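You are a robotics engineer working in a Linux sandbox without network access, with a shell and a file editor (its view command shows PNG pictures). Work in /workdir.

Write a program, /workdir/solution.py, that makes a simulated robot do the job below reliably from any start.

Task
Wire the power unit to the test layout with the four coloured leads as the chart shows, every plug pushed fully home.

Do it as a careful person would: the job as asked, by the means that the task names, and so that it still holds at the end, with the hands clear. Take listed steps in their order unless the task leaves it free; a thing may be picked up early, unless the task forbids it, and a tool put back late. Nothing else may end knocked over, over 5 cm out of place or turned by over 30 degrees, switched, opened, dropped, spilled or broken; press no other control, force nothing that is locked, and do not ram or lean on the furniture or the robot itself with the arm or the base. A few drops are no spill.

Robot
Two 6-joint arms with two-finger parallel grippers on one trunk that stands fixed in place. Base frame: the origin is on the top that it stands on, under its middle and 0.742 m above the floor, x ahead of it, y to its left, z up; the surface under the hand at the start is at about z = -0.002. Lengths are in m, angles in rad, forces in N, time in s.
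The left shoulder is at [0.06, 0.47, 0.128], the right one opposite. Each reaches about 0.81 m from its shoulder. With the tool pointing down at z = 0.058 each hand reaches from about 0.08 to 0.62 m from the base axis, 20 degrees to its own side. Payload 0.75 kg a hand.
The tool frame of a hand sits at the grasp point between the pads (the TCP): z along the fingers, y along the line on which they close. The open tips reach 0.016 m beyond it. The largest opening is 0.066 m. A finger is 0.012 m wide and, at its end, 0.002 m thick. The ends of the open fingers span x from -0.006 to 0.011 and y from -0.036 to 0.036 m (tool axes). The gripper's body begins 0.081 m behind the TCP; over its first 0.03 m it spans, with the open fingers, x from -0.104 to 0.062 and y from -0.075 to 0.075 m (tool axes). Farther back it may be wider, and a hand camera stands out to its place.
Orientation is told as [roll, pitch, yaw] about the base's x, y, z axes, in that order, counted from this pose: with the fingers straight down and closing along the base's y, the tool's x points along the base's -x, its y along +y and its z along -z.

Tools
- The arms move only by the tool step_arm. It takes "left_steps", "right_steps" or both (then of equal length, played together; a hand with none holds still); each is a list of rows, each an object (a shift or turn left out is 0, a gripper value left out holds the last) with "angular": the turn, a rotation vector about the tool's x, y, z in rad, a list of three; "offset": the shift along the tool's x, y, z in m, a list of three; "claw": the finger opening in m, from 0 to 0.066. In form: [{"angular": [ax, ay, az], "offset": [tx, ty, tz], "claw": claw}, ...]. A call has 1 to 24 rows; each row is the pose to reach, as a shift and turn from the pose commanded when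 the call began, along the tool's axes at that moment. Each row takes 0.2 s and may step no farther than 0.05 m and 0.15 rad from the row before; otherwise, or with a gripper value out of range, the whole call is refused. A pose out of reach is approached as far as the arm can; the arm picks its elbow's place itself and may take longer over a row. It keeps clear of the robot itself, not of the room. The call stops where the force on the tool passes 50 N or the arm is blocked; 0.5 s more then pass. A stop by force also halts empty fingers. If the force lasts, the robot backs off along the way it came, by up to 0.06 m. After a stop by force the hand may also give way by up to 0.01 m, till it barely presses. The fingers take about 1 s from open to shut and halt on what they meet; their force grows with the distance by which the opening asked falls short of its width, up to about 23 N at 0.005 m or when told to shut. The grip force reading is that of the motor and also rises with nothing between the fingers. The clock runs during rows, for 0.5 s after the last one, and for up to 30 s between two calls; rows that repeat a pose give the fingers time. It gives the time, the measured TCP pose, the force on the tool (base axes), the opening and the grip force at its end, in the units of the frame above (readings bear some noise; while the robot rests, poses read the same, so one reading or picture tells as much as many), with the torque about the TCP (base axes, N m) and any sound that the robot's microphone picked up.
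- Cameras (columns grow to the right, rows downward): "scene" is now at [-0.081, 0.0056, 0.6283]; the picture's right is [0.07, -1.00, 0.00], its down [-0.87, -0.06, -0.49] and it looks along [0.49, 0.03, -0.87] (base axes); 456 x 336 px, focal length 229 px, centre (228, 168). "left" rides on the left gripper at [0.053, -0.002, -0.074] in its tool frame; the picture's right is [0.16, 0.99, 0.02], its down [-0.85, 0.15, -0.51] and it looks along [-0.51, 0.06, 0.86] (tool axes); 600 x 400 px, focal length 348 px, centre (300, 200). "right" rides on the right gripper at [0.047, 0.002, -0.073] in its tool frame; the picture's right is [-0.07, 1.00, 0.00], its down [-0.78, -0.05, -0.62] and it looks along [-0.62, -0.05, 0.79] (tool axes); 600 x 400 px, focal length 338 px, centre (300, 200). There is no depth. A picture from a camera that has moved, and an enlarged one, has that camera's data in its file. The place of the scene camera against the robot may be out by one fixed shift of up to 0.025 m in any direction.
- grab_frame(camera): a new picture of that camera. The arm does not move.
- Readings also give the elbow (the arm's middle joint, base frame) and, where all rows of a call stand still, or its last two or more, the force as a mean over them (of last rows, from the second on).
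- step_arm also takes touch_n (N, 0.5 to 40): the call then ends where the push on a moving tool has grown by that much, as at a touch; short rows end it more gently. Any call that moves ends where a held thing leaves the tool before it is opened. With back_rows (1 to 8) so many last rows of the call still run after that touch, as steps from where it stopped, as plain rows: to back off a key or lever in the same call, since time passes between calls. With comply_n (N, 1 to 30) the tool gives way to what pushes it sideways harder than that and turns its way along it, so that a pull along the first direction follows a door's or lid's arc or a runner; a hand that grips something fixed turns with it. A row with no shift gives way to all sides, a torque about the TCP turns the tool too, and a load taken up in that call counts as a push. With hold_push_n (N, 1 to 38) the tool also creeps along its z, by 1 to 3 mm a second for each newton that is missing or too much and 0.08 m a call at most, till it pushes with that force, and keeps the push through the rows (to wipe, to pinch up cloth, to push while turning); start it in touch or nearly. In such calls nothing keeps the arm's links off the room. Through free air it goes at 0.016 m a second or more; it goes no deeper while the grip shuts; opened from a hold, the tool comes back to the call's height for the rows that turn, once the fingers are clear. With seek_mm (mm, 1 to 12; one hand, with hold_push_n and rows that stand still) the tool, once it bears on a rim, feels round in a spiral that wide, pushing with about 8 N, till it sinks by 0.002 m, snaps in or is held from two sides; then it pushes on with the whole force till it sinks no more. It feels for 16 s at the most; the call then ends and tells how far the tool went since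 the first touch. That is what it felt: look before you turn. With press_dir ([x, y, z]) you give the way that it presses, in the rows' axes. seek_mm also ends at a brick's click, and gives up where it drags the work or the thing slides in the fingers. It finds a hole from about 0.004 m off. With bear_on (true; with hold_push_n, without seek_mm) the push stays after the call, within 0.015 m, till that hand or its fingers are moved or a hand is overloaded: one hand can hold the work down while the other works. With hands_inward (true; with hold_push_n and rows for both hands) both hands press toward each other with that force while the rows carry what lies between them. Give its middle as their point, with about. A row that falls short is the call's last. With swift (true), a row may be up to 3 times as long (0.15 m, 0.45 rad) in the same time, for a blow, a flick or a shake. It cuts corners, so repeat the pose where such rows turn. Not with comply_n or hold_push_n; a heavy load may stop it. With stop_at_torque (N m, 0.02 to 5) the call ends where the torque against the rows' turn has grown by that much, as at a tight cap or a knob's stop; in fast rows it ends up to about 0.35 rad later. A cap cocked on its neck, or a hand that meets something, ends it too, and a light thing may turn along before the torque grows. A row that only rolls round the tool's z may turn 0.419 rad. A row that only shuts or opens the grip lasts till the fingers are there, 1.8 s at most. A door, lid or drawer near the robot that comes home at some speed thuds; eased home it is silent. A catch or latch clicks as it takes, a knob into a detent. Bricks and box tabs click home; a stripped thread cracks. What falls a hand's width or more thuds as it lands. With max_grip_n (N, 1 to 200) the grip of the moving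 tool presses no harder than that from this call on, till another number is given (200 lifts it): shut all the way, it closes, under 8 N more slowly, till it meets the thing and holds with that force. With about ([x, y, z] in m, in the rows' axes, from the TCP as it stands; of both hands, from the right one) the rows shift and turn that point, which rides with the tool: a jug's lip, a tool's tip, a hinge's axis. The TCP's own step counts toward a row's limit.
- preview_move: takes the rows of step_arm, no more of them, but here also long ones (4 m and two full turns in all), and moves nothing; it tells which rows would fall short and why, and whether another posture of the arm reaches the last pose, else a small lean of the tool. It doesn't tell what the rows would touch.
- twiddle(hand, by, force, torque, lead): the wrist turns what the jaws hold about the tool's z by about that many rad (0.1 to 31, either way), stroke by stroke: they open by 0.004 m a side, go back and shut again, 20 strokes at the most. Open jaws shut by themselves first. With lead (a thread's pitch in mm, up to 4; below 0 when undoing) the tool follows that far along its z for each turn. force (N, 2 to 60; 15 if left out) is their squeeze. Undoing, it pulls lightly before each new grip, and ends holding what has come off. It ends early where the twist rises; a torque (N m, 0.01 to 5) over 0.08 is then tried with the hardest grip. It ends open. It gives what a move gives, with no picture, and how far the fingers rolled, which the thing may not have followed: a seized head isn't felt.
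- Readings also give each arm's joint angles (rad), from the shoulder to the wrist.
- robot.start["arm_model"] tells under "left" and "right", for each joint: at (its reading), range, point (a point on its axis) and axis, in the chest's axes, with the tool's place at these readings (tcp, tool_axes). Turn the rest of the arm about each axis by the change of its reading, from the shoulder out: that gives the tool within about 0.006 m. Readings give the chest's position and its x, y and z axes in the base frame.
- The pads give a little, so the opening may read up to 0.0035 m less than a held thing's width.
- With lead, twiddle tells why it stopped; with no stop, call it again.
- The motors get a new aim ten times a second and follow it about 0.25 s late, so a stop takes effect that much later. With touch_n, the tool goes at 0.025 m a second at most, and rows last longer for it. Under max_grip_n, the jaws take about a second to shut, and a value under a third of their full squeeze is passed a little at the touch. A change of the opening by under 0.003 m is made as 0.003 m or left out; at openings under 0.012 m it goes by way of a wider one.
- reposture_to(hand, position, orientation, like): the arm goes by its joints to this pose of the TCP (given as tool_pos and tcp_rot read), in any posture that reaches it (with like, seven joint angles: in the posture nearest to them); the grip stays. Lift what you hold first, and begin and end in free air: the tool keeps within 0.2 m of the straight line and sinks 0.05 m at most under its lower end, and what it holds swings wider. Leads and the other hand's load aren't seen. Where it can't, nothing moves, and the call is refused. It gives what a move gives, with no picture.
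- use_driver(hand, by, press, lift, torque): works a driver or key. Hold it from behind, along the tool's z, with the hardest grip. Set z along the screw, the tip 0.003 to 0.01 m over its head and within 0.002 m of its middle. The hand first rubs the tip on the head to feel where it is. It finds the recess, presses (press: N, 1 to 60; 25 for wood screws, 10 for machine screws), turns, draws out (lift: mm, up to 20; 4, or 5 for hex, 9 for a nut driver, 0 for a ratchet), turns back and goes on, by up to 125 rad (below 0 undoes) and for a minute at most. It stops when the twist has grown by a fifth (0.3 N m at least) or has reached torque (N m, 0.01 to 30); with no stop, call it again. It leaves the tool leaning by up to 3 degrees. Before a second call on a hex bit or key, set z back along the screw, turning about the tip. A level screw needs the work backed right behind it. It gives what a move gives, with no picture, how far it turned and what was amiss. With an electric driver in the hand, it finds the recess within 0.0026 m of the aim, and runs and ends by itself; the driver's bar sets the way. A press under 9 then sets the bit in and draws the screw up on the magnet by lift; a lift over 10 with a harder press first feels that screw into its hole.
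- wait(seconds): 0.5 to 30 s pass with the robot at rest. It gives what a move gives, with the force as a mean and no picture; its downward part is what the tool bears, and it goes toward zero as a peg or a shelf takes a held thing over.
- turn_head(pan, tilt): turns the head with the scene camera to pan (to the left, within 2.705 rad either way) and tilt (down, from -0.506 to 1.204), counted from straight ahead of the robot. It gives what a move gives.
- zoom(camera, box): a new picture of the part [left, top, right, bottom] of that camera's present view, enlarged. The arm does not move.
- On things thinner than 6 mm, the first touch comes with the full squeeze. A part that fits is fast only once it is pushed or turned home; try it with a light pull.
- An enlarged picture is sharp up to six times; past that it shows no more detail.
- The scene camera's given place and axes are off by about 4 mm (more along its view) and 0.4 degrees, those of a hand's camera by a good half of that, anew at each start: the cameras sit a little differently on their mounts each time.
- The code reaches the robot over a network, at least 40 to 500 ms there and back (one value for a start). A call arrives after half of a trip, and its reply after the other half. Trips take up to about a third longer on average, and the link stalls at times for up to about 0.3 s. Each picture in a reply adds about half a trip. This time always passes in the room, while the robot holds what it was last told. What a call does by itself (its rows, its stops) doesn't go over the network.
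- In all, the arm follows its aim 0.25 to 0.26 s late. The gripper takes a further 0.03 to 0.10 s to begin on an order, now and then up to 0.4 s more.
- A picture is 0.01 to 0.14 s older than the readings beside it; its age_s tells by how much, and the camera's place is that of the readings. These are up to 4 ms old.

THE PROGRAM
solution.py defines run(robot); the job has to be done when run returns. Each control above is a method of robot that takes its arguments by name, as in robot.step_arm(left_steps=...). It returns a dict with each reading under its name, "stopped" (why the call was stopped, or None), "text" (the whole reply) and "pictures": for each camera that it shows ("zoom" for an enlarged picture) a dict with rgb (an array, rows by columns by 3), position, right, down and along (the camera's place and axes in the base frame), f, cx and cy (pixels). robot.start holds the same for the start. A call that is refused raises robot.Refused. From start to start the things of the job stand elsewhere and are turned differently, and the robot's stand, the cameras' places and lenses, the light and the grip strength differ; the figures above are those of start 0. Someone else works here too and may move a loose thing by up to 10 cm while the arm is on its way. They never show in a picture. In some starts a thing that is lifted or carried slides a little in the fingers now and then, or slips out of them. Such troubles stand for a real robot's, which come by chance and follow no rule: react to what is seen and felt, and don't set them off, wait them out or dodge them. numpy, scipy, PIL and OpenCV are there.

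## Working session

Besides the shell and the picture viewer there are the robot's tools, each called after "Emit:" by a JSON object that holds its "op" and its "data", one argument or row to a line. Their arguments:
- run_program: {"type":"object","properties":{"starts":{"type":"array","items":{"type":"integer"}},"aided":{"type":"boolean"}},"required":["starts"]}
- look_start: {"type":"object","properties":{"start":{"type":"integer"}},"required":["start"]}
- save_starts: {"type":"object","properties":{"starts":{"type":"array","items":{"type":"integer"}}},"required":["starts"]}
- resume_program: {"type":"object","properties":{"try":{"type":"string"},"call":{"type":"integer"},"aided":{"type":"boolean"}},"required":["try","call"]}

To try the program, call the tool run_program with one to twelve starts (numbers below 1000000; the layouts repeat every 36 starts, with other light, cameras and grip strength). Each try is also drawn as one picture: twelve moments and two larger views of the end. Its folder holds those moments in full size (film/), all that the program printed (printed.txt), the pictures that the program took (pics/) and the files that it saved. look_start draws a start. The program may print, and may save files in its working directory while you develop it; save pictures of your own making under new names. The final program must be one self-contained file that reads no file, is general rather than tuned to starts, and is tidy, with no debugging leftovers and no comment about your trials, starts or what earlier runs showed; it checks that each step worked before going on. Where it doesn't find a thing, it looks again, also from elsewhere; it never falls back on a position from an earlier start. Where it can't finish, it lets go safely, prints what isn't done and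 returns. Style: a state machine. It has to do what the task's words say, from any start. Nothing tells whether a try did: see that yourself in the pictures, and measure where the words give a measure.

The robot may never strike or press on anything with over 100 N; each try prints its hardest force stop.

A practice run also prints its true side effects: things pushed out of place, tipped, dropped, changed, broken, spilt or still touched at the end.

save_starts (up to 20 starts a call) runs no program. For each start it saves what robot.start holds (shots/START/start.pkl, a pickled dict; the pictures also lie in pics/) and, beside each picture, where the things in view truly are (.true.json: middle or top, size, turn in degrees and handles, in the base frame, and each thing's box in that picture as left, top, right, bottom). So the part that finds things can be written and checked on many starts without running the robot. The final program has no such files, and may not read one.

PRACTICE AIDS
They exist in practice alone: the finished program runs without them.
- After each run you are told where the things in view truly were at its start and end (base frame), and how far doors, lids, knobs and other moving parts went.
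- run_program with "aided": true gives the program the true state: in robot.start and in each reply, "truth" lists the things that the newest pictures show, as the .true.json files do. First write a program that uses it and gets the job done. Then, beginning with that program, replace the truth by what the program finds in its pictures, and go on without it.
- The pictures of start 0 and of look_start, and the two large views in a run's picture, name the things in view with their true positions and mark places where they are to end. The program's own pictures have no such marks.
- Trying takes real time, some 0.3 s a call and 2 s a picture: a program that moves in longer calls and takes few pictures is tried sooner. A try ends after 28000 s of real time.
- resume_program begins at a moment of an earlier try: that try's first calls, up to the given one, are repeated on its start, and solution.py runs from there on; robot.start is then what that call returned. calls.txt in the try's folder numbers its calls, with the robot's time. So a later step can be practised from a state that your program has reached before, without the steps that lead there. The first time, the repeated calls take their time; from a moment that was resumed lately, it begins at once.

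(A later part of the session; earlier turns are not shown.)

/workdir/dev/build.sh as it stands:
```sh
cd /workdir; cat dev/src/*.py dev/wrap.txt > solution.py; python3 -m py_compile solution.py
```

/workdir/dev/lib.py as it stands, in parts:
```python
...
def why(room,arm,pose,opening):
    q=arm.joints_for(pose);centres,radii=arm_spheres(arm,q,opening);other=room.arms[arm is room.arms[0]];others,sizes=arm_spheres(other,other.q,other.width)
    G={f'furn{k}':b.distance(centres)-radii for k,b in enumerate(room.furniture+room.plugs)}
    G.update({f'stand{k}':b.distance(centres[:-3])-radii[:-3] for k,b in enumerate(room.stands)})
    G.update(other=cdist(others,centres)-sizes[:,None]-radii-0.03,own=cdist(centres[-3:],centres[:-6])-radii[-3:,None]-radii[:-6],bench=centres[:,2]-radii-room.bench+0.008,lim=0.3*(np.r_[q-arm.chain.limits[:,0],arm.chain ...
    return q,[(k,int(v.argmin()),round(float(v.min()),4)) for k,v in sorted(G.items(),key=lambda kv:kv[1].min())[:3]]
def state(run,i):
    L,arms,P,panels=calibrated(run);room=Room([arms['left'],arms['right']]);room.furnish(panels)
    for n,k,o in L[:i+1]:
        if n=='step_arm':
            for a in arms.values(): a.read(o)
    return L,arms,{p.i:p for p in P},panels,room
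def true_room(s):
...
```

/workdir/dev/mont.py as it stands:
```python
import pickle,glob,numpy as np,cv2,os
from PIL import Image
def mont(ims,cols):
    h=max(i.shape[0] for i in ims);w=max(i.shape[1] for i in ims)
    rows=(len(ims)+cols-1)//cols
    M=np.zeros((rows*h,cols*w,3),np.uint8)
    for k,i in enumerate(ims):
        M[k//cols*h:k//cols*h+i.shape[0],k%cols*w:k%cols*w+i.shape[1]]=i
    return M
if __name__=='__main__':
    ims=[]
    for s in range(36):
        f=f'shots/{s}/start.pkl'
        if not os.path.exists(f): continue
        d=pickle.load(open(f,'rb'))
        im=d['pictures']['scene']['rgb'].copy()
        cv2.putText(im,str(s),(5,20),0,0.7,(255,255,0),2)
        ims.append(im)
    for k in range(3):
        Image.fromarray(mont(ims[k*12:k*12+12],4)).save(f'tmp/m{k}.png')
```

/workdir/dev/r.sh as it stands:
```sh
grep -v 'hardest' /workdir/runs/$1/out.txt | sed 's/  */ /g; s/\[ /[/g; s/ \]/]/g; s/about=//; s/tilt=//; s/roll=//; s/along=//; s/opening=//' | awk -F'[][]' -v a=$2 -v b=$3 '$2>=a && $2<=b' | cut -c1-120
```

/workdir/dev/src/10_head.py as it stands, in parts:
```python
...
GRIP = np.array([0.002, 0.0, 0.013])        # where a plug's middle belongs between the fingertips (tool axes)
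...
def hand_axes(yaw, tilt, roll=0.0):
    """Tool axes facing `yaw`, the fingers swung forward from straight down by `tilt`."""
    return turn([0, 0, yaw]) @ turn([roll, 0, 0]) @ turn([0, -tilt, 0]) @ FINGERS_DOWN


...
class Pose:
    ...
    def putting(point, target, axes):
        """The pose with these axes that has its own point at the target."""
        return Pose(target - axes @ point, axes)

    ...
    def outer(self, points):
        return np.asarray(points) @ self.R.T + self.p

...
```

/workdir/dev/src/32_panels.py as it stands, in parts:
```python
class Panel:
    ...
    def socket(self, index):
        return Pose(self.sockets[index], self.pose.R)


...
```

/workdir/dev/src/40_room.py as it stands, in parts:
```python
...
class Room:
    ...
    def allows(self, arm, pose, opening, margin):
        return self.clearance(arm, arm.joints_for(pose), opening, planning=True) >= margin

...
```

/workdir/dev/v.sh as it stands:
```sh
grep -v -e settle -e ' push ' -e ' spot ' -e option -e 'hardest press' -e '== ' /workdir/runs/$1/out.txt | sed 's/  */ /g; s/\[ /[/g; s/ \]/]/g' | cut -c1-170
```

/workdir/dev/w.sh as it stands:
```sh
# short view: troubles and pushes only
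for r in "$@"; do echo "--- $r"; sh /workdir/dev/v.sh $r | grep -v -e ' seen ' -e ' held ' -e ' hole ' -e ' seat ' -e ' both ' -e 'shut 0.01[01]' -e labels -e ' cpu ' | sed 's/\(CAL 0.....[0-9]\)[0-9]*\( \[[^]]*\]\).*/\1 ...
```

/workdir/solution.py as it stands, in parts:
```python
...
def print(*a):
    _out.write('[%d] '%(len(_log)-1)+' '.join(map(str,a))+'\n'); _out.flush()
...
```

Emit:
{"op": "run_program", "data": {
  "starts": [136,121,120,109,112,143,134,135,126,132,139,140]
}}

```text
start 136: the program ran to its end; ended at 1034 s after 681 calls; force stops 0; side effects: none; picture: runs/026_start136/film.png
truly, at the start (base frame, m): red lead middle [0.355, -0.139, 0.001]; red plug middle [0.319, 0.155, 0.004], turned 31.0 degrees; red plug middle [0.393, -0.434, 0.004], turned 119.0 degrees; blue lead middle [0.202, -0.058, 0.001]; blue plug middle [0.207, 0.228, 0.004], turned 52.0 degrees; blue plug middle [0.181, -0.341, 0.004], turned 32.0 degrees; green lead middle [0.276, 0.008, 0.001]; green plug middle [0.237, 0.306, 0.004], turned -40.0 degrees; green plug middle [0.317, -0.289, 0.004], turned -119.0 degrees; yellow lead middle [0.347, 0.04, 0.001]; yellow plug middle [0.34, 0.339, 0.004], turned -39.0 degrees; yellow plug middle [0.327, -0.258, 0.004], turned -38.0 degrees; test layout chart middle [0.64, -0.027, 0.135], turned -94.0 degrees; grey model paint pot middle [0.599, -0.38, 0.022], turned 14.0 degrees
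truly, at the end (base frame, m): red lead middle [0.35, 0.048, 0.014]; red plug middle [0.388, -0.194, 0.031], turned 85.0 degrees; blue lead middle [0.266, 0.087, 0.01]; blue plug middle [0.398, -0.064, 0.031], turned -81.0 degrees; green lead middle [0.288, -0.035, 0.012]; green plug middle [0.382, -0.26, 0.031], turned -81.0 degrees; yellow lead middle [0.261, 0.003, 0.009]; yellow plug middle [0.393, -0.129, 0.031], turned -87.0 degrees; grey model paint pot middle [0.599, -0.38, 0.022], turned 14.0 degrees; blue model paint pot middle [0.659, -0.403, 0.022], turned 26.0 degrees; brown model paint pot middle [0.617, -0.504, 0.022], turned -119.0 degrees; yellow model paint pot middle [0.651, -0.455, 0.022], turned -23.0 degrees; test layout chart middle [0.64, -0.027, 0.135], turned -94.0 degrees

start 121: the program ran to its end; ended at 869 s after 549 calls; force stops 0; side effects: none; picture: runs/026_start121/film.png
truly, at the start (base frame, m): red lead middle [0.17, -0.056, -0.007]; red plug middle [0.269, -0.275, -0.004], turned 87.0 degrees; blue lead middle [0.357, -0.027, -0.006]; blue plug middle [0.385, 0.271, -0.004], turned -40.0 degrees; blue plug middle [0.328, -0.325, -0.004], turned 20.0 degrees; green lead middle [0.332, 0.064, -0.005]; green plug middle [0.394, 0.324, -0.004], turned 122.0 degrees; green plug middle [0.31, -0.223, -0.004], turned 14.0 degrees; yellow lead middle [0.297, 0.167, -0.007]; yellow plug middle [0.314, 0.443, -0.004], turned 39.0 degrees; yellow plug middle [0.278, -0.112, -0.004], turned 72.0 degrees; test layout chart middle [0.632, 0.08, 0.114], turned -88.0 degrees; grey model paint pot middle [0.659, -0.268, 0.016], turned 108.0 degrees
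truly, at the end (base frame, m): red lead middle [0.311, 0.128, 0.005]; red plug middle [0.404, 0.364, 0.022], turned -168.0 degrees; red plug middle [0.403, -0.106, 0.022], turned -32.0 degrees; blue lead middle [0.347, 0.104, 0.006]; blue plug middle [0.404, 0.02, 0.022], turned -107.0 degrees; green lead middle [0.332, 0.064, 0.0]; green plug middle [0.403, -0.17, 0.022], turned -27.0 degrees; yellow lead middle [0.269, 0.113, 0.0]; yellow plug middle [0.403, -0.043, 0.022], turned 1.0 degrees; yellow model paint pot middle [0.661, -0.342, 0.016], turned -63.0 degrees; grey model paint pot middle [0.659, -0.268, 0.016], turned 108.0 degrees; brown model paint pot middle [0.671, -0.406, 0.016], turned -80.0 degrees; blue model paint pot middle [0.704, -0.303, 0.016], turned 12.0 degrees; test layout chart middle [0.632, 0.08, 0.114], turned -88.0 degrees

start 120: the program ran to its end; ended at 935 s after 579 calls; force stops 0; side effects: none; picture: runs/026_start120/film.png
truly, at the start (base frame, m): red lead middle [0.182, 0.0, -0.006]; red plug middle [0.143, 0.297, -0.002], turned -19.0 degrees; red plug middle [0.223, -0.297, -0.002], turned -131.0 degrees; blue lead middle [0.246, 0.194, -0.005]; blue plug middle [0.19, 0.488, -0.002], turned -21.0 degrees; blue plug middle [0.303, -0.099, -0.002], turned 147.0 degrees; green lead middle [0.246, 0.132, -0.004]; green plug middle [0.304, -0.154, -0.002], turned 100.0 degrees; yellow lead middle [0.126, 0.039, -0.006]; yellow plug middle [0.071, 0.32, -0.002], turned 106.0 degrees; yellow plug middle [0.124, -0.232, -0.002], turned 133.0 degrees; test layout chart middle [0.581, 0.111, 0.128], turned -89.0 degrees; grey model paint pot middle [0.595, -0.199, 0.016], turned 51.0 degrees
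truly, at the end (base frame, m): red lead middle [0.256, 0.142, 0.007]; red plug middle [0.347, -0.078, 0.024], turned -41.0 degrees; blue lead middle [0.294, 0.193, 0.001]; blue plug middle [0.345, 0.05, 0.024], turned -65.0 degrees; green lead middle [0.248, 0.076, 0.002]; green plug middle [0.348, -0.142, 0.024], turned -35.0 degrees; yellow lead middle [0.2, 0.094, 0.003]; yellow plug middle [0.342, 0.241, 0.024], turned -66.0 degrees; yellow model paint pot middle [0.584, -0.318, 0.016], turned -59.0 degrees; grey model paint pot middle [0.595, -0.199, 0.016], turned 51.0 degrees; blue model paint pot middle [0.636, -0.285, 0.016], turned 17.0 degrees; test layout chart middle [0.581, 0.111, 0.128], turned -89.0 degrees; brown model paint pot middle [0.654, -0.419, 0.016], turned -104.0 degrees

start 109: the program ran to its end; ended at 1284 s after 696 calls; force stops 0; side effects: none; picture: runs/026_start109/film.png
truly, at the start (base frame, m): red lead middle [0.287, -0.013, -0.007]; red plug middle [0.248, 0.285, -0.003], turned 0.0 degrees; red plug middle [0.329, -0.31, -0.003], turned -155.0 degrees; blue lead middle [0.101, -0.028, -0.007]; blue plug middle [0.021, 0.261, -0.003], turned -22.0 degrees; blue plug middle [0.182, -0.317, -0.003], turned 68.0 degrees; green lead middle [0.163, 0.012, -0.007]; green plug middle [0.09, 0.303, -0.003], turned -33.0 degrees; green plug middle [0.236, -0.279, -0.003], turned -108.0 degrees; yellow lead middle [0.149, 0.116, -0.005]; yellow plug middle [0.194, 0.395, -0.003], turned -14.0 degrees; yellow plug middle [0.098, -0.153, -0.003], turned 62.0 degrees; test layout chart middle [0.554, 0.096, 0.12], turned -86.0 degrees; grey model paint pot middle [0.574, -0.223, 0.015], turned 35.0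 degrees; blue model paint pot middle [0.595, -0.287, 0.015], turned 23.0 degrees
truly, at the end (base frame, m): red lead middle [0.225, 0.116, 0.001]; red plug middle [0.293, 0.365, 0.023], turned -80.0 degrees; red plug middle [0.329, -0.108, 0.023], turned -20.0 degrees; blue lead middle [0.169, 0.146, 0.003]; blue plug middle [0.297, 0.313, 0.024], turned -61.0 degrees; blue plug middle [0.319, 0.024, 0.023], turned -18.0 degrees; green lead middle [0.211, 0.034, 0.001]; green plug middle [0.301, 0.261, 0.023], turned 125.0 degrees; green plug middle [0.334, -0.173, 0.023], turned 72.0 degrees; yellow lead middle [0.175, 0.082, 0.005]; yellow plug middle [0.305, 0.208, 0.024], turned 2.0 degrees; yellow plug middle [0.324, -0.042, 0.023], turned 26.0 degrees; blue model paint pot middle [0.595, -0.287, 0.015], turned 23.0 degrees; grey model paint pot middle [0.574, -0.223, 0.015], turned 35.0 degrees; brown model paint pot middle [0.611, -0.405, 0.015], turned -74.0 degrees; test layout chart middle [0.554, 0.096, 0.12], turned -86.0 degrees

start 112: the program ran to its end; ended at 1023 s after 642 calls; force stops 0; side effects: none; picture: runs/026_start112/film.png
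truly, at the start (base frame, m): red lead middle [0.327, -0.043, -0.002]; red plug middle [0.297, 0.246, 0.001], turned 25.0 degrees; red plug middle [0.36, -0.323, 0.001], turned -42.0 degrees; blue lead middle [0.178, -0.092, -0.003]; blue plug middle [0.17, 0.188, 0.001], turned 91.0 degrees; blue plug middle [0.194, -0.378, 0.001], turned 89.0 degrees; green lead middle [0.34, 0.029, -0.003]; green plug middle [0.296, 0.308, 0.001], turned 57.0 degrees; green plug middle [0.375, -0.25, 0.001], turned 101.0 degrees; yellow lead middle [0.142, 0.021, -0.003]; yellow plug middle [0.063, 0.288, 0.001], turned 72.0 degrees; yellow plug middle [0.261, -0.24, 0.001], turned 122.0 degrees; test layout chart middle [0.612, 0.125, 0.131], turned -84.0 degrees
truly, at the end (base frame, m): red lead middle [0.284, 0.128, 0.01]; red plug middle [0.343, 0.383, 0.027], turned 96.0 degrees; red plug middle [0.396, -0.086, 0.027], turned -51.0 degrees; blue lead middle [0.268, 0.119, 0.009]; blue plug middle [0.349, 0.332, 0.027], turned -38.0 degrees; blue plug middle [0.382, 0.042, 0.027], turned -62.0 degrees; green lead middle [0.283, 0.063, 0.005]; green plug middle [0.354, 0.281, 0.027], turned -60.0 degrees; green plug middle [0.404, -0.15, 0.027], turned -33.0 degrees; yellow lead middle [0.234, 0.092, 0.004]; yellow plug middle [0.36, 0.23, 0.027], turned 169.0 degrees; test layout chart middle [0.612, 0.125, 0.131], turned -84.0 degrees; brown model paint pot middle [0.673, -0.333, 0.018], turned -22.0 degrees; grey model paint pot middle [0.671, -0.201, 0.018], turned 65.0 degrees; yellow model paint pot middle [0.729, -0.3, 0.018], turned -27.0 degrees; blue model paint pot middle [0.719, -0.245, 0.018], turned 18.0 degrees

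start 143: the program ran to its end; ended at 1018 s after 553 calls; force stops 0; side effects: none; picture: runs/026_start143/film.png
truly, at the start (base frame, m): red lead middle [0.294, 0.109, -0.004]; red plug middle [0.22, 0.398, -0.001], turned -22.0 degrees; red plug middle [0.37, -0.181, -0.001], turned -174.0 degrees; blue lead middle [0.177, -0.056, -0.004]; blue plug middle [0.125, 0.236, -0.001], turned -11.0 degrees; blue plug middle [0.243, -0.333, -0.001], turned 98.0 degrees; green lead middle [0.291, 0.011, -0.003]; green plug middle [0.279, 0.287, 0.0], turned 79.0 degrees; green plug middle [0.297, -0.272, -0.001], turned 135.0 degrees; yellow lead middle [0.158, 0.002, -0.005]; yellow plug middle [0.186, 0.298, -0.001], turned -71.0 degrees; yellow plug middle [0.105, -0.286, -0.001], turned 114.0 degrees; test layout chart middle [0.597, 0.108, 0.127], turned -81.0 degrees; grey model paint pot middle [0.666, -0.191, 0.016], turned 100.0 degrees; blue model paint pot middle [0.664, -0.266, 0.016], turned 32.0 degrees
truly, at the end (base frame, m): red lead middle [0.267, 0.104, 0.004]; red plug middle [0.329, 0.352, 0.024], turned -162.0 degrees; red plug middle [0.384, -0.116, 0.024], turned -12.0 degrees; blue lead middle [0.218, 0.124, 0.004]; blue plug middle [0.335, 0.302, 0.025], turned -18.0 degrees; blue plug middle [0.369, 0.011, 0.024], turned -65.0 degrees; green lead middle [0.271, 0.021, 0.003]; green plug middle [0.341, 0.251, 0.025], turned -15.0 degrees; green plug middle [0.392, -0.179, 0.024], turned -70.0 degrees; yellow lead middle [0.227, 0.037, 0.003]; yellow plug middle [0.347, 0.201, 0.024], turned -109.0 degrees; yellow plug middle [0.377, -0.053, 0.024], turned -62.0 degrees; test layout chart middle [0.597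, 0.108, 0.127], turned -81.0 degrees; blue model paint pot middle [0.664, -0.266, 0.016], turned 32.0 degrees; brown model paint pot middle [0.68, -0.41, 0.016], turned -16.0 degrees; yellow model paint pot middle [0.69, -0.348, 0.016], turned -58.0 degrees

start 134: the program ran to its end; ended at 975 s after 655 calls; force stops 0; side effects: none; picture: runs/026_start134/film.png
truly, at the start (base frame, m): red lead middle [0.302, 0.073, -0.001]; red plug middle [0.357, 0.368, 0.003], turned 80.0 degrees; blue lead middle [0.238, 0.161, 0.0]; green lead middle [0.365, 0.211, -0.001]; green plug middle [0.331, 0.504, 0.003], turned 62.0 degrees; yellow lead middle [0.237, 0.164, 0.0]
truly, at the end (base frame, m): red lead middle [0.292, 0.216, 0.008]; red plug middle [0.384, -0.012, 0.03], turned -44.0 degrees; blue lead middle [0.277, 0.212, 0.009]; blue plug middle [0.379, 0.122, 0.031], turned -160.0 degrees; green lead middle [0.317, 0.169, 0.013]; green plug middle [0.385, -0.079, 0.03], turned -1.0 degrees; yellow lead middle [0.236, 0.162, 0.008]; yellow plug middle [0.381, 0.055, 0.03], turned 25.0 degrees; test layout chart middle [0.625, 0.179, 0.132], turned -88.0 degrees; yellow model paint pot middle [0.642, -0.232, 0.02], turned -64.0 degrees; brown model paint pot middle [0.674, -0.323, 0.02], turned -94.0 degrees; blue model paint pot middle [0.695, -0.197, 0.02], turned 14.0 degrees

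start 135: the program ran to its end; ended at 1806 s after 1128 calls; force stops 0; side effects: none; picture: runs/026_start135/film.png
truly, at the start (base frame, m): red lead middle [0.194, 0.063, -0.001]; red plug middle [0.287, -0.199, 0.003], turned 97.0 degrees; blue lead middle [0.089, 0.029, -0.001]; green lead middle [0.251, 0.214, -0.001]; yellow lead middle [0.261, 0.26, 0.0]; yellow plug middle [0.32, -0.02, 0.003], turned -157.0 degrees; test layout chart middle [0.559, 0.186, 0.133], turned -89.0 degrees
truly, at the end (base frame, m): red lead middle [0.157, 0.053, 0.005]; red plug middle [0.248, 0.202, 0.005], turned 2.0 degrees; red plug middle [0.321, -0.047, 0.029], turned -40.0 degrees; blue lead middle [0.175, 0.215, 0.008]; blue plug middle [0.318, 0.082, 0.029], turned -22.0 degrees; green lead middle [0.222, 0.09, 0.006]; green plug middle [0.309, 0.323, 0.029], turned -138.0 degrees; yellow lead middle [0.208, 0.125, 0.007]; yellow plug middle [0.311, 0.272, 0.028], turned -169.0 degrees; yellow plug middle [0.32, 0.018, 0.029], turned -65.0 degrees; test layout chart middle [0.559, 0.186, 0.133], turned -89.0 degrees; yellow model paint pot middle [0.581, -0.243, 0.022], turned 19.0 degrees; brown model paint pot middle [0.621, -0.356, 0.022], turned -130.0 degrees; grey model paint pot middle [0.57, -0.141, 0.022], turned 85.0 degrees; blue model paint pot middle [0.614, -0.198, 0.022], turned -6.0 degrees

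start 126: the program ran to its end; ended at 1184 s after 616 calls; force stops 0; side effects: none; picture: runs/026_start126/film.png
truly, at the start (base frame, m): red lead middle [0.181, 0.013, -0.001]; red plug middle [0.119, 0.294, 0.002], turned 144.0 degrees; red plug middle [0.308, -0.255, 0.002], turned 59.0 degrees; blue lead middle [0.198, 0.085, -0.001]; blue plug middle [0.17, 0.32, 0.002], turned -157.0 degrees; blue plug middle [0.181, -0.178, 0.002], turned 51.0 degrees; green lead middle [0.303, 0.229, -0.002]; green plug middle [0.283, 0.492, 0.002], turned 48.0 degrees; green plug middle [0.331, -0.048, 0.002], turned 132.0 degrees; yellow lead middle [0.23, 0.244, -0.002]; yellow plug middle [0.222, 0.537, 0.002], turned 52.0 degrees; yellow plug middle [0.175, -0.047, 0.002], turned 80.0 degrees; test layout chart middle [0.601, 0.136, 0.119], turned -91.0 degrees
truly, at the end (base frame, m): red lead middle [0.269, 0.19, 0.012]; red plug middle [0.365, 0.43, 0.029], turned 90.0 degrees; blue lead middle [0.23, 0.216, 0.007]; blue plug middle [0.36, 0.088, 0.029], turned -60.0 degrees; green lead middle [0.26, 0.102, 0.006]; green plug middle [0.363, 0.323, 0.029], turned -106.0 degrees; green plug middle [0.357, -0.114, 0.029], turned 34.0 degrees; yellow lead middle [0.217, 0.156, 0.005]; yellow plug middle [0.362, 0.269, 0.029], turned -162.0 degrees; yellow plug middle [0.359, 0.021, 0.029], turned -73.0 degrees; yellow model paint pot middle [0.623, -0.307, 0.019], turned -82.0 degrees; test layout chart middle [0.601, 0.136, 0.119], turned -91.0 degrees; brown model paint pot middle [0.646, -0.381, 0.019], turned -96.0 degrees; blue model paint pot middle [0.649, -0.253, 0.019], turned 3.0 degrees; grey model paint pot middle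 [0.632, -0.166, 0.019], turned 98.0 degrees

start 132: the program ran to its end; ended at 1047 s after 679 calls; force stops 0; side effects: none; picture: runs/026_start132/film.png
truly, at the start (base frame, m): red lead middle [0.303, 0.015, 0.003]; red plug middle [0.331, 0.303, 0.006], turned -120.0 degrees; green lead middle [0.284, 0.169, 0.002]; green plug middle [0.373, 0.416, 0.006], turned 98.0 degrees; yellow lead middle [0.19, 0.142, 0.002]; yellow plug middle [0.309, 0.396, 0.006], turned 18.0 degrees; test layout chart middle [0.603, 0.102, 0.127], turned -96.0 degrees; brown model paint pot middle [0.574, -0.394, 0.022], turned -122.0 degrees; yellow model paint pot middle [0.581, -0.347, 0.022], turned -90.0 degrees
truly, at the end (base frame, m): red lead middle [0.293, 0.178, 0.009]; red plug middle [0.395, 0.412, 0.032], turned -97.0 degrees; red plug middle [0.347, -0.058, 0.032], turned 19.0 degrees; blue lead middle [0.31, 0.281, 0.021]; blue plug middle [0.36, 0.071, 0.032], turned -37.0 degrees; green lead middle [0.28, 0.101, 0.013]; yellow lead middle [0.222, 0.144, 0.01]; yellow plug middle [0.354, 0.006, 0.032], turned 55.0 degrees; yellow model paint pot middle [0.581, -0.347, 0.022], turned -90.0 degrees; brown model paint pot middle [0.574, -0.394, 0.022], turned -122.0 degrees; grey model paint pot middle [0.575, -0.243, 0.022], turned 43.0 degrees; blue model paint pot middle [0.627, -0.305, 0.022], turned -30.0 degrees; test layout chart middle [0.603, 0.102, 0.127], turned -96.0 degrees

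start 139: the program ran to its end; ended at 1410 s after 796 calls; force stops 0; side effects: none; picture: runs/026_start139/film.png
truly, at the start (base frame, m): red lead middle [0.221, 0.055, 0.001]; red plug middle [0.21, 0.307, 0.005], turned 104.0 degrees; red plug middle [0.203, -0.222, 0.005], turned 116.0 degrees; blue lead middle [0.13, 0.075, 0.001]; blue plug middle [0.139, 0.363, 0.005], turned 30.0 degrees; blue plug middle [0.142, -0.212, 0.005], turned 116.0 degrees; green lead middle [0.303, 0.186, 0.001]; green plug middle [0.202, 0.43, 0.005], turned 100.0 degrees; green plug middle [0.326, -0.075, 0.005], turned 86.0 degrees; yellow lead middle [0.175, 0.062, 0.001]; yellow plug middle [0.158, 0.363, 0.005], turned -69.0 degrees; yellow plug middle [0.18, -0.238, 0.005], turned -105.0 degrees; test layout chart middle [0.595, 0.152, 0.134], turned -89.0 degrees
truly, at the end (base frame, m): red lead middle [0.273, 0.19, 0.01]; blue lead middle [0.234, 0.22, 0.016]; green lead middle [0.27, 0.124, 0.009]; yellow lead middle [0.208, 0.135, 0.01]; yellow plug middle [0.35, 0.275, 0.031], turned -163.0 degrees; yellow plug middle [0.357, 0.027, 0.032], turned 34.0 degrees; test layout chart middle [0.595, 0.152, 0.134], turned -89.0 degrees; blue model paint pot middle [0.609, -0.237, 0.021], turned 50.0 degrees; yellow model paint pot middle [0.657, -0.31, 0.021], turned -58.0 degrees; brown model paint pot middle [0.675, -0.382, 0.021], turned -88.0 degrees; grey model paint pot middle [0.639, -0.151, 0.021], turned 98.0 degrees

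start 140: the program ran to its end; ended at 1191 s after 603 calls; force stops 0; side effects: none; picture: runs/026_start140/film.png
truly, at the start (base frame, m): red lead middle [0.096, -0.027, -0.006]; red plug middle [0.129, 0.268, -0.003], turned 64.0 degrees; red plug middle [0.111, -0.303, -0.003], turned 90.0 degrees; blue lead middle [0.075, -0.104, -0.007]; blue plug middle [0.101, 0.191, -0.003], turned -64.0 degrees; blue plug middle [0.139, -0.352, -0.003], turned 99.0 degrees; green lead middle [0.267, -0.031, -0.007]; green plug middle [0.279, 0.269, -0.003], turned 49.0 degrees; green plug middle [0.256, -0.332, -0.003], turned 176.0 degrees; yellow lead middle [0.227, 0.118, -0.007]; yellow plug middle [0.275, 0.382, -0.003], turned 28.0 degrees; yellow plug middle [0.205, -0.15, -0.003], turned 50.0 degrees; test layout chart middle [0.551, -0.03, 0.125], turned -96.0 degrees; grey model paint pot middle [0.539, -0.292, 0.015], turned 41.0 degrees
truly, at the end (base frame, m): red lead middle [0.237, 0.07, 0.006]; red plug middle [0.355, 0.3, 0.024], turned 85.0 degrees; red plug middle [0.303, -0.173, 0.024], turned -62.0 degrees; blue lead middle [0.192, 0.102, 0.003]; blue plug middle [0.349, 0.247, 0.024], turned 37.0 degrees; blue plug middle [0.318, -0.039, 0.024], turned -83.0 degrees; green lead middle [0.224, -0.02, 0.001]; green plug middle [0.343, 0.193, 0.023], turned -177.0 degrees; green plug middle [0.296, -0.241, 0.024], turned -145.0 degrees; yellow lead middle [0.193, 0.07, 0.0]; yellow plug middle [0.338, 0.14, 0.024], turned -132.0 degrees; yellow plug middle [0.311, -0.106, 0.024], turned -28.0 degrees; grey model paint pot middle [0.539, -0.292, 0.015], turned 41.0 degrees; yellow model paint pot middle [0.53,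 -0.43, 0.015], turned -16.0 degrees; blue model paint pot middle [0.589, -0.372, 0.015], turned -39.0 degrees; brown model paint pot middle [0.556, -0.516, 0.015], turned -81.0 degrees
```

```bash
cd /workdir; sh dev/w.sh $(cd runs; ls -d 026*) | grep -v -e ' shut ' -e '^ok' | cut -c1-120; grep -h CAL runs/026*/out.txt | sed 's/  */ /g' | cut -c1-190 | sed 's/\] \[[^]]*\] \[/] [/' 
```

```text
--- 026_start109
[31] CAL 0.00017 [20 0 1 18]
[73] CAL 0.00043 [46 4 8 45]
[87] serve red left [0.38, 0.27]
[122] lay at [0.335 -0.37 -0.0057] -0.9450757982955866
[310] lay at [0.14 -0.175 -0.0049] -1.1
[396] lay at [0.245 0.245 -0.0049] 1.1
[542] lay at [0.245 0.185 -0.005] 1.1
[612] drag [0.1906 0.3478 0.0048] [0.1481 0.156 0.032]
[696] All four leads are wired as the chart shows.
--- 026_start112
[30] CAL 0.00014 [22 0 1 21]
[72] CAL 0.00052 [50 5 5 47]
[286] lay at [0.23 -0.07 -0.0012] 0.0
[484] lay at [0.14 0.2 -0.0021] 1.1
[559] drag [0.313 0.1939 0.0084] [0.3127 0.1031 0.0357]
[642] All four leads are wired as the chart shows.
--- 026_start120
[29] CAL 0.00018 [23 0 0 20]
[71] CAL 0.00038 [54 5 4 50]
[413] drag [0.2092 0.4684 0.0076] [0.2648 0.3323 0.0347]
[497] drag [0.0365 0.3189 0.0084] [0.1549 0.1624 0.0355]
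[579] All four leads are wired as the chart shows.
--- 026_start121
[30] CAL 0.00028 [23 0 0 23]
[71] CAL 0.00052 [50 4 6 52]
[373] lay at [0.35 0.305 -0.0055] 1
[549] All four leads are wired as the chart shows.
--- 026_start126
[29] CAL 0.00013 [21 0 0 17]
[71] CAL 0.00047 [47 4 8 42]
[85] serve red left [0.38, 0.27]
[93] serve blue left [0.38, 0.27, 0.5]
[220] lay at [0.23 0.02 0.0018] -0.5167127191648238
[249] lay at [0.155 -0.085 0.0019] -1.1
[531] drag [0.2031 0.0307 0.0117] [0.1561 0.1529 0.0396]
[616] All four leads are wired as the chart shows.
--- 026_start132
[30] CAL 0.00023 [23 0 0 21]
[71] CAL 0.00028 [49 4 7 42]
[85] serve red left [0.38, 0.27]
[93] serve blue right [0.38, 0.5]
[217] lay at [0.14 -0.145 0.0067] -1.1
[262] PUSHED 0 False [-6.9 -1.5 -2.1] -0.9
[281] PUSHED 1 True [1.8 -0.6 -0.4] -0.9
[299] drag [0.3069 0.0461 0.0166] [0.1861 0.1131 0.0435]
[497] lay at [0.305 0.395 0.0065] 1.1
[530] lay at [0.32 0.32 0.0066] 0.16837757417846788
[595] drag [0.282 0.3291 0.0174] [0.3046 0.2452 0.0447]
[679] All four leads are wired as the chart shows.
--- 026_start134
[32] CAL 0.00019 [24 0 0 23]
[73] CAL 0.00040 [50 9 8 47]
[87] serve red left [0.38, 0.27]
[95] serve blue left [0.38, 0.27, 0.5]
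[111] drag [0.3779 -0.0239 0.0118] [0.2724 -0.0176 0.0383]
[305] lay at [0.17 0.005 0.0029] -1.1
[343] lay at [0.275 0.29 0.0027] 0.9471865399481074
[537] lay at [0.245 0.26 0.0025] 1.0778005109375468
[655] All four leads are wired as the chart shows.
--- 026_start135
[30] CAL 0.00013 [20 0 0 21]
[75] CAL 0.00040 [51 3 9 47]
[89] serve red left []
[89] serve blue left [0.27]
[112] drag [0.3091 0.0196 0.0109] [0.2333 0.0199 0.038]
[257] drag [0.2639 -0.018 0.0135] [0.2119 -0.1918 0.0401]
[270] !! stopped in row 5 (right hand): the force on the tool changed by as much as was asked; the commanded pose now li
[270] drag_clear: the right arm stopped in row 5 (right hand): the force on the tool changed by as much as was asked; th
[301] lay at [0.26 -0.025 0.0028] -1.1
[371] drag [0.2474 -0.127 0.0138] [0.2089 -0.2327 0.0411]
[517] lay at [0.14 0.2 0.0031] 1.1
[590] drag [0.1969 0.3191 0.0139] [0.1913 -0.0095 0.0409]
[682] lay at [0.245 0.185 0.0027] 0.9673470132421196
[713] lay at [0.245 0.2 0.0023] 0.0
[744] lay at [0.245 0.2 0.0023] 0.0
[763] drag [0.1634 0.1946 0.0131] [0.2475 0.0567 0.0406]
[791] drag [0.2606 0.0941 0.0127] [0.2026 0.1358 0.0398]
[830] lay at [0.245 0.14 0.0027] 0.0
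[860] lay at [0.245 0.14 0.0027] 0.0
[878] drag [0.1625 0.1355 0.0135] [0.2464 0.2849 0.0406]
[906] drag [0.1828 0.2536 0.0135] [0.141 0.1367 0.0395]
[947] lay at [0.245 0.2 0.0027] 0.22436258882812155
[978] lay at [0.245 0.2 0.0027] 0.0
[996] drag [0.1785 0.194 0.0135] [0.0871 0.1969 0.0407]
[1006] drag_clear: the fingers did not close on the red cord
[1033] lay at [0.245 0.2 0.0027] 0.0
[1065] lay at [0.245 0.2 0.0027] 0.0
[1096] lay at [0.245 0.2 0.0027] 0.0
[1114] drag [0.178 0.1951 0.0135] [0.0886 0.1984 0.0407]
[1124] drag_clear: the fingers did not close on the red cord
[1128] Not done: the red lead is not plugged into the power unit.
--- 026_start136
[32] CAL 0.00019 [24 0 0 24]
[75] CAL 0.00051 [49 4 8 45]
[124] lay at [0.305 -0.34 0.0038] -0.921762881916067
[217] approach: the red plug is no longer where it was
[241] approach: the red plug is no longer where it was
[318] drag [0.326 -0.1939 0.0148] [0.1973 -0.2472 0.0417]
[350] drag [0.3147 -0.3177 0.0148] [0.2869 -0.181 0.042]
[360] drag_clear: the fingers did not close on the red cord
[681] All four leads are wired as the chart shows.
--- 026_start139
[29] CAL 0.00014 [22 0 0 19]
[72] CAL 0.00035 [46 3 10 47]
[86] serve red left [0.38, 0.27]
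[94] serve blue left [0.38, 0.27, 0.5]
[270] lay at [0.2 0.065 0.0039] 0.0
[430] lay at [0.2 0.08 0.0037] -0.48411653639815855
[454] drag [0.1842 0.1085 0.0142] [0.1511 0.1523 0.0407]
[465] drag_clear: the fingers did not close on the blue cord
[486] drag [0.1836 0.1084 0.0142] [0.1269 0.1289 0.0413]
[496] drag_clear: the fingers did not close on the blue cord
[521] drag [0.1254 0.3181 0.0137] [0.1938 0.1734 0.0413]
[580] PUSHED 0 False [-9.1 -3.4 -1.8] 0.5
[600] PUSHED 1 True [0.9 -0.3 0.] 0.5
[704] drag [0.1557 0.3319 0.0138] [0.2106 0.1449 0.042]
[796] All four leads are wired as the chart shows.
--- 026_start140
[32] CAL 0.00033 [25 0 3 20]
[74] CAL 0.00045 [53 4 4 51]
[277] drag [0.0958 -0.3271 0.0053] [0.1558 -0.1429 0.0326]
[307] drag [0.1552 -0.2063 0.0071] [0.1021 -0.1808 0.0347]
[603] All four leads are wired as the chart shows.
--- 026_start143
[31] CAL 0.00016 [19 0 1 23]
[73] CAL 0.00029 [45 5 7 49]
[275] lay at [0.155 -0.205 -0.0012] -1.1
[553] All four leads are wired as the chart shows.
[31] CAL 0.000178 [20 0 1 18] [ 0.2976 0.2574 0.0205 -0.0425 0.0527 0.3294 -0.0639 0.0236 0.1031 0.066 ]
[73] CAL 0.00043 [46 4 8 45] [ 0.3194 0.2855 0.0198 0.0696 0.0525 0.3443 -0.075 0.0206 0.0694 0.066 ]
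[30] CAL 0.000149 [22 0 1 21] [ 0.365 0.3036 0.026 0.1131 0.051 0.4093 -0.0529 0.0254 0.1212 0.0643]
[72] CAL 0.000525 [50 5 5 47] [ 0.3679 0.3069 0.0228 0.122 0.0511 0.4105 -0.053 0.024 0.1183 0.0643]
[29] CAL 0.00018 [23 0 0 20] [ 0.3583 0.3169 0.0227 0.0124 0.0513 0.3542 -0.0418 0.0222 0.0248 0.0642]
[71] CAL 0.00038 [54 5 4 50] [ 0.3569 0.3163 0.0246 0.008 0.0511 0.3605 -0.0464 0.023 0.0065 0.0642]
[30] CAL 0.000282 [23 0 0 23] [ 0.4221 0.2823 0.0198 -0.025 0.0507 0.4147 -0.0678 0.0185 0.0116 0.0631]
[71] CAL 0.000524 [50 4 6 52] [ 0.4266 0.286 0.0204 -0.008 0.0506 0.4241 -0.0764 0.0196 -0.0131 0.0632]
[29] CAL 0.000131 [21 0 0 17] [ 0.3741 0.3395 0.0278 -0.0369 0.0536 0.3696 -0.0151 0.0278 -0.0211 0.0676]
[71] CAL 0.000473 [47 4 8 42] [ 0.3775 0.3461 0.0278 -0.0159 0.0535 0.3709 -0.016 0.0283 -0.0186 0.0673]
[30] CAL 0.000232 [23 0 0 21] [ 0.4106 0.3302 0.035 -0.1009 0.0515 0.3649 -0.0286 0.0347 -0.1 0.0652]
[71] CAL 0.000285 [49 4 7 42] [ 0.408 0.3298 0.0337 -0.1113 0.0519 0.3676 -0.031 0.0339 -0.1108 0.0651]
[32] CAL 0.000197 [24 0 0 23] [0.3864 0.3827 0.0288 0.0256 0.0536 0.4068 0.0114 0.0288 0.008 0.0673]
[73] CAL 0.000408 [50 9 8 47] [0.3875 0.3817 0.0303 0.027 0.0535 0.3979 0.0186 0.0297 0.0285 0.0674]
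[30] CAL 0.000138 [20 0 0 21] [ 0.311 0.3466 0.0283 0.0248 0.0512 0.3416 -0.0157 0.0282 0.0271 0.0642]
[75] CAL 0.000409 [51 3 9 47] [ 0.3164 0.3502 0.0293 0.0474 0.0513 0.334 -0.0117 0.029 0.0457 0.0643]
[32] CAL 0.000197 [24 0 0 24] [ 0.4277 0.2047 0.0311 -0.0612 0.052 0.4131 -0.1728 0.0315 -0.0951 0.0655]
[75] CAL 0.000512 [49 4 8 45] [ 0.4266 0.2021 0.0309 -0.0652 0.052 0.4029 -0.161 0.0313 -0.0662 0.0657]
[29] CAL 0.00014 [22 0 0 19] [0.3595 0.3556 0.0304 0.0219 0.054 0.366 0.0006 0.0305 0.0408 0.0681]
[72] CAL 0.000351 [46 3 10 47] [ 0.3608 0.3576 0.0297 0.0321 0.0538 0.3713 -0.0033 0.0307 0.0291 0.0678]
[32] CAL 0.000336 [25 0 3 20] [ 0.3605 0.2228 0.0254 -0.0939 0.0538 0.327 -0.1355 0.0262 -0.0916 0.0675]
[74] CAL 0.000452 [53 4 4 51] [ 0.3629 0.223 0.0235 -0.0926 0.0539 0.3281 -0.1372 0.0243 -0.0954 0.0677]
[31] CAL 0.000169 [19 0 1 23] [ 0.3578 0.2771 0.0235 0.1163 0.0509 0.4 -0.084 0.0231 0.1132 0.0638]
[73] CAL 0.000296 [45 5 7 49] [ 0.3575 0.2775 0.0246 0.1158 0.0507 0.3995 -0.0831 0.0247 0.116 0.0637]
```

```bash
cd /workdir/dev; cat > a_tmp.py <<'E'
from lib import *
L,arms,P,panels,room=state('026_start135',1096)
a=arms['left'];so=panels[0].socket(0);print(so.p,so.yaw,a.chain.limits,a.errors)
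for tilt in(-0.1,0,0.1,0.15,0.2,0.25,0.3,0.38,0.5):
    for d in(-0.016,-0.042):
        print(tilt,d,*why(room,a,Pose.putting(GRIP,so.outer([d,0,0]),hand_axes(so.yaw,tilt)),0.012))
for s in range(36):
    if s==3: continue
    arms,panels,room=true_room(s);so=panels[0].socket(0);a=arms[0]
    t=[t for t in np.arange(0,0.7,0.02) if all(room.allows(a,Pose.putting(GRIP,so.outer([d,0,0]),hand_axes(so.yaw,t)),0.012,-0.001) for d in(-0.016,-0.040))]
    if max(t)<0.5: print(s,so.p,min(t),max(t))
E
python3 a_tmp.py; sh r.sh 026_start135 660 760 | grep -v -e settle -e spot
```

```text
[0.3128 0.427  0.0293] 0.04735209237349241 [[-3.0543  3.0543]
 [-1.8151  1.2217]
 [ 0.0349  3.1067]
 [-3.0543  3.0543]
 [-1.8326  2.1991]
 [-3.0543  3.0543]] [-0.0226 -0.0042  0.0049  0.0326  0.0332  0.0266  0.0006 -0.0011 -0.0019 -0.     -0.0081 -0.0001]
-0.1 -0.016 [ 0.1848 -0.0855  2.3466 -0.0073  0.9454  0.1671] [('furn1', 24, -0.0189), ('furn0', 11, -0.0064), ('furn2', 24, 0.0138)]
-0.1 -0.042 [ 0.2076 -0.1643  2.4324 -0.0044  0.938   0.188 ] [('furn1', 24, -0.0179), ('furn0', 15, 0.0116), ('stand1', 25, 0.0378)]
0 -0.016 [ 0.203  -0.1529  2.4149 -0.0323  0.8465  0.2003] [('furn1', 24, -0.0109), ('furn0', 11, -0.0031), ('furn2', 24, 0.0259)]
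0 -0.042 [ 0.23   -0.2356  2.4974 -0.0322  0.8468  0.2273] [('furn1', 24, -0.0051), ('furn0', 15, 0.017), ('stand1', 25, 0.0268)]
0.1 -0.016 [ 0.2247 -0.2178  2.4841 -0.0673  0.7456  0.2457] [('furn1', 24, -0.0037), ('furn0', 11, 0.0002), ('stand1', 25, 0.0371)]
0.1 -0.042 [ 0.2572 -0.3051  2.5633 -0.0714  0.7546  0.2808] [('furn1', 24, 0.0083), ('stand1', 25, 0.0156), ('furn0', 15, 0.0224)]
0.15 -0.016 [ 0.237  -0.249   2.5189 -0.0903  0.6945  0.2748] [('furn1', 24, 0.0006), ('furn0', 11, 0.0019), ('stand1', 25, 0.0316)]
0.15 -0.042 [ 0.273  -0.3388  2.5965 -0.0971  0.7084  0.3149] [('stand1', 25, 0.01), ('furn1', 24, 0.0151), ('furn0', 15, 0.0251)]
0.2 -0.016 [ 0.2504 -0.2791  2.5538 -0.1185  0.6431  0.3098] [('furn0', 11, 0.0037), ('furn1', 24, 0.0055), ('stand1', 25, 0.026)]
0.2 -0.042 [ 0.2904 -0.3716  2.6299 -0.1283  0.6622  0.3556] [('stand1', 25, 0.0044), ('furn1', 24, 0.0219), ('furn0', 15, 0.0278)]
0.25 -0.016 [ 0.2652 -0.3081  2.5887 -0.1533  0.5914  0.3523] [('furn0', 11, 0.0054), ('furn1', 24, 0.0109), ('stand1', 25, 0.0205)]
0.25 -0.042 [ 0.3097 -0.4034  2.6633 -0.1667  0.6164  0.4046] [('stand1', 25, -0.0012), ('furn1', 24, 0.0286), ('furn0', 15, 0.0304)]
0.3 -0.016 [ 0.2813 -0.3356  2.6237 -0.197   0.5398  0.4045] [('furn0', 11, 0.0071), ('stand1', 25, 0.0151), ('furn1', 24, 0.0164)]
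0.3 -0.042 [ 0.3311 -0.434   2.6968 -0.2141  0.5712  0.4639] [('stand1', 25, -0.0068), ('furn0', 15, 0.033), ('furn1', 24, 0.0354)]
0.38 -0.016 [ 0.3104 -0.376   2.6797 -0.2933  0.4583  0.5167] [('stand1', 25, 0.0067), ('furn0', 7, 0.0093), ('furn1', 24, 0.0257)]
0.38 -0.042 [ 0.3705 -0.4794  2.7504 -0.3156  0.502   0.5876] [('stand1', 25, -0.0156), ('furn0', 7, 0.0353), ('bench', 0, 0.0376)]
0.5 -0.016 [ 0.363  -0.425   2.7631 -0.5421  0.3468  0.7958] [('stand1', 25, -0.0051), ('furn0', 3, 0.0096), ('lim', 13, 0.017)]
0.5 -0.042 [ 0.4442 -0.5364  2.8304 -0.5556  0.4146  0.8706] [('stand1', 25, -0.0283), ('furn0', 3, 0.0356), ('bench', 0, 0.0371)]
1 [0.3097 0.3641 0.023 ] 0.14 0.36
18 [0.381  0.4244 0.029 ] 0.14 0.48
26 [0.3902 0.4555 0.03  ] 0.14 0.48
27 [0.3291 0.4665 0.03  ] 0.14 0.34
[669] == choose left ('yellow', 'power unit')
[669] option red Grasp(0, 0.38, 0, -0.002, 0.027, crowded=False)
[669] == approach left ('red', 'power unit')
[672] seen red [139.7 334.7 2.9] ypr [84.4 -0. 0.1] w 12.41 m 1.00
[674] seen red [139.7 333.7 2.9] ypr [84.6 -0.4 0.9] w 12.41 m 1.00
[674] both red [139.7 335.7 1.1] ypr [84.3 -1.3 0.1] w 12.56 m 1.00 bench -0.0034
[674] == pick_up left ('red', 'power unit')
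[680] shut 0.0112 [1.33 0.07 11.96]
[682] held red [0.1 0.2 0.] ypr [-0.6 21.4 -0.5] w 12.40 m 0.81 0.011
[682] == lay_down left ('red', 'power unit')
[682] lay at [0.245 0.185 0.0027] 0.9673470132421196
[685] == let_go left ('red', 'power unit')
[688] == begin_round left ('red', 'power unit')
[688] == scan_bench left ('red', 'power unit')
[700] == choose left ('red', 'power unit')
[700] option red Grasp(0, 0.38, 0, -0.002, 0.027, crowded=False)
[700] == approach left ('red', 'power unit')
[703] seen red [244.9 189.8 2.7] ypr [22.5 0.1 0.1] w 12.41 m 1.00
[705] seen red [244.8 189.5 2.6] ypr [22.4 -0. 0.1] w 12.39 m 1.00
[705] both red [245.2 189.9 2.] ypr [22.4 -0.2 0.] w 12.48 m 1.00 bench -0.0035
[705] == pick_up left ('red', 'power unit')
[711] shut 0.011 [0.11 -1.49 2.32]
[713] held red [2.2 0.2 -1.2] ypr [0.1 21.1 0.3] w 12.41 m 0.82 0.011
[713] == lay_down left ('red', 'power unit')
[713] lay at [0.245 0.2 0.0023] 0.0
[716] == let_go left ('red', 'power unit')
[719] == begin_round left ('red', 'power unit')
[719] == scan_bench left ('red', 'power unit')
[731] == choose left ('red', 'power unit')
[731] option red Grasp(0, 0.38, 0, -0.002, 0.027, crowded=False)
[731] == approach left ('red', 'power unit')
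[734] seen red [244.8 202.3 2.4] ypr [1.9 0.1 0.1] w 12.43 m 1.00
[736] seen red [245.1 201.7 2.5] ypr [1.7 0.4 -0.3] w 12.43 m 0.99
[736] both red [244.3 202.1 3.3] ypr [2. 1.1 -0.] w 12.40 m 0.22 bench -0.0039
[736] == pick_up left ('red', 'power unit')
[742] shut 0.0112 [-2.51 2.53 6.46]
[744] held red [2.1 0.2 -1.] ypr [-0.5 22.4 -1.1] w 12.41 m 0.83 0.011
[744] == lay_down left ('red', 'power unit')
[744] lay at [0.245 0.2 0.0023] 0.0
[747] == let_go left ('red', 'power unit')
[750] == begin_round left ('red', 'power unit')
[750] == scan_bench left ('red', 'power unit')
```

```bash
cd /workdir/dev; python3 resume.py 026_start135 744 scan_bench red left "
    a=j.arm;so=j.task.socket
    for tilt in(0.2,0.25,0.3,0.38,0.5):
        for d in(-0.016,-0.03,-0.042,-0.055,-0.07):
            g=a.chain.pose(a.joints_for(Pose.putting(GRIP,so.outer([d,0,0]),hand_axes(so.yaw,tilt))))
            rows=[{'offset':a.aim.inner(x.p).tolist(),'angular':turn_vector(a.aim.R.T@x.R).tolist()} for x in(g.shifted([0.02,0,0.08]),g)]
            note(tilt,d,round(j.room.clearance(a,a.chain.joints(g),0.012),4),robot.preview_move(left_steps=rows)['text'][:260].replace(chr(10),' '))"
```

```text
(no output)
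```

Emit:
{"op": "resume_program", "data": {
  "try": "026_start135",
  "call": 744
}}

```text
start 135: the program ran to its end; ended at 1181 s after 28 calls; force stops 0; side effects: wr red lead a is still touched; picture: runs/027_start135/film.png
truly, at the start (base frame, m): red lead middle [0.194, 0.063, -0.001]; red plug middle [0.287, -0.199, 0.003], turned 97.0 degrees; blue lead middle [0.089, 0.029, -0.001]; green lead middle [0.251, 0.214, -0.001]; yellow lead middle [0.261, 0.26, 0.0]; yellow plug middle [0.32, -0.02, 0.003], turned -157.0 degrees; test layout chart middle [0.559, 0.186, 0.133], turned -89.0 degrees
truly, at the end (base frame, m): red lead middle [0.157, 0.05, 0.015]; red plug middle [0.247, 0.202, 0.063], turned -24.0 degrees; blue lead middle [0.18, 0.196, 0.009]; green lead middle [0.223, 0.09, 0.006]; yellow lead middle [0.19, 0.109, 0.009]; yellow plug middle [0.311, 0.271, 0.029], turned -3.0 degrees; yellow plug middle [0.32, 0.018, 0.029], turned -70.0 degrees; test layout chart middle [0.559, 0.186, 0.133], turned -89.0 degrees; yellow model paint pot middle [0.581, -0.243, 0.022], turned 19.0 degrees; brown model paint pot middle [0.621, -0.356, 0.022], turned -130.0 degrees; grey model paint pot middle [0.57, -0.141, 0.022], turned 85.0 degrees; blue model paint pot middle [0.614, -0.198, 0.022], turned -6.0 degrees
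```

```bash
cd /workdir; cut -c1-200 runs/027_start135/out.txt
```

```text
[4] 0.2 -0.016 0.0036 every row is in reach
[5] 0.2 -0.03 0.0133 every row is in reach
[6] 0.2 -0.042 0.0046 every row is in reach
[7] 0.2 -0.055 -0.0053 every row is in reach
[8] 0.2 -0.07 -0.0154 every row is in reach
[9] 0.25 -0.016 0.0053 every row is in reach
[10] 0.25 -0.03 0.0087 every row is in reach
[11] 0.25 -0.042 -0.001 every row is in reach
[12] 0.25 -0.055 -0.0109 every row is in reach
[13] 0.25 -0.07 -0.0209 every row is in reach
[14] 0.3 -0.016 0.007 every row is in reach
[15] 0.3 -0.03 0.0032 every row is in reach
[16] 0.3 -0.042 -0.0066 every row is in reach
[17] 0.3 -0.055 -0.0165 every row is in reach
[18] 0.3 -0.07 -0.0264 every row is in reach
[19] 0.38 -0.016 0.0068 every row is in reach
[20] 0.38 -0.03 -0.0054 every row is in reach
[21] 0.38 -0.042 -0.0155 every row is in reach
[22] 0.38 -0.055 -0.0255 every row is in reach
[23] 0.38 -0.07 -0.0354 every row is in reach
[24] 0.5 -0.016 -0.005 every row is in reach
[25] 0.5 -0.03 -0.0177 every row is in reach
[26] 0.5 -0.042 -0.0282 every row is in reach
[27] 0.5 -0.055 -0.0387 every row is in reach
[28] 0.5 -0.07 -0.0489 left hand would fall short: row 2 (row 2: the arm would meet the robot's body; short by 0.006 m and 0.0 rad; no clear posture reaches the last pose from here; it does with the t
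[28] cpu 1.348936628
```

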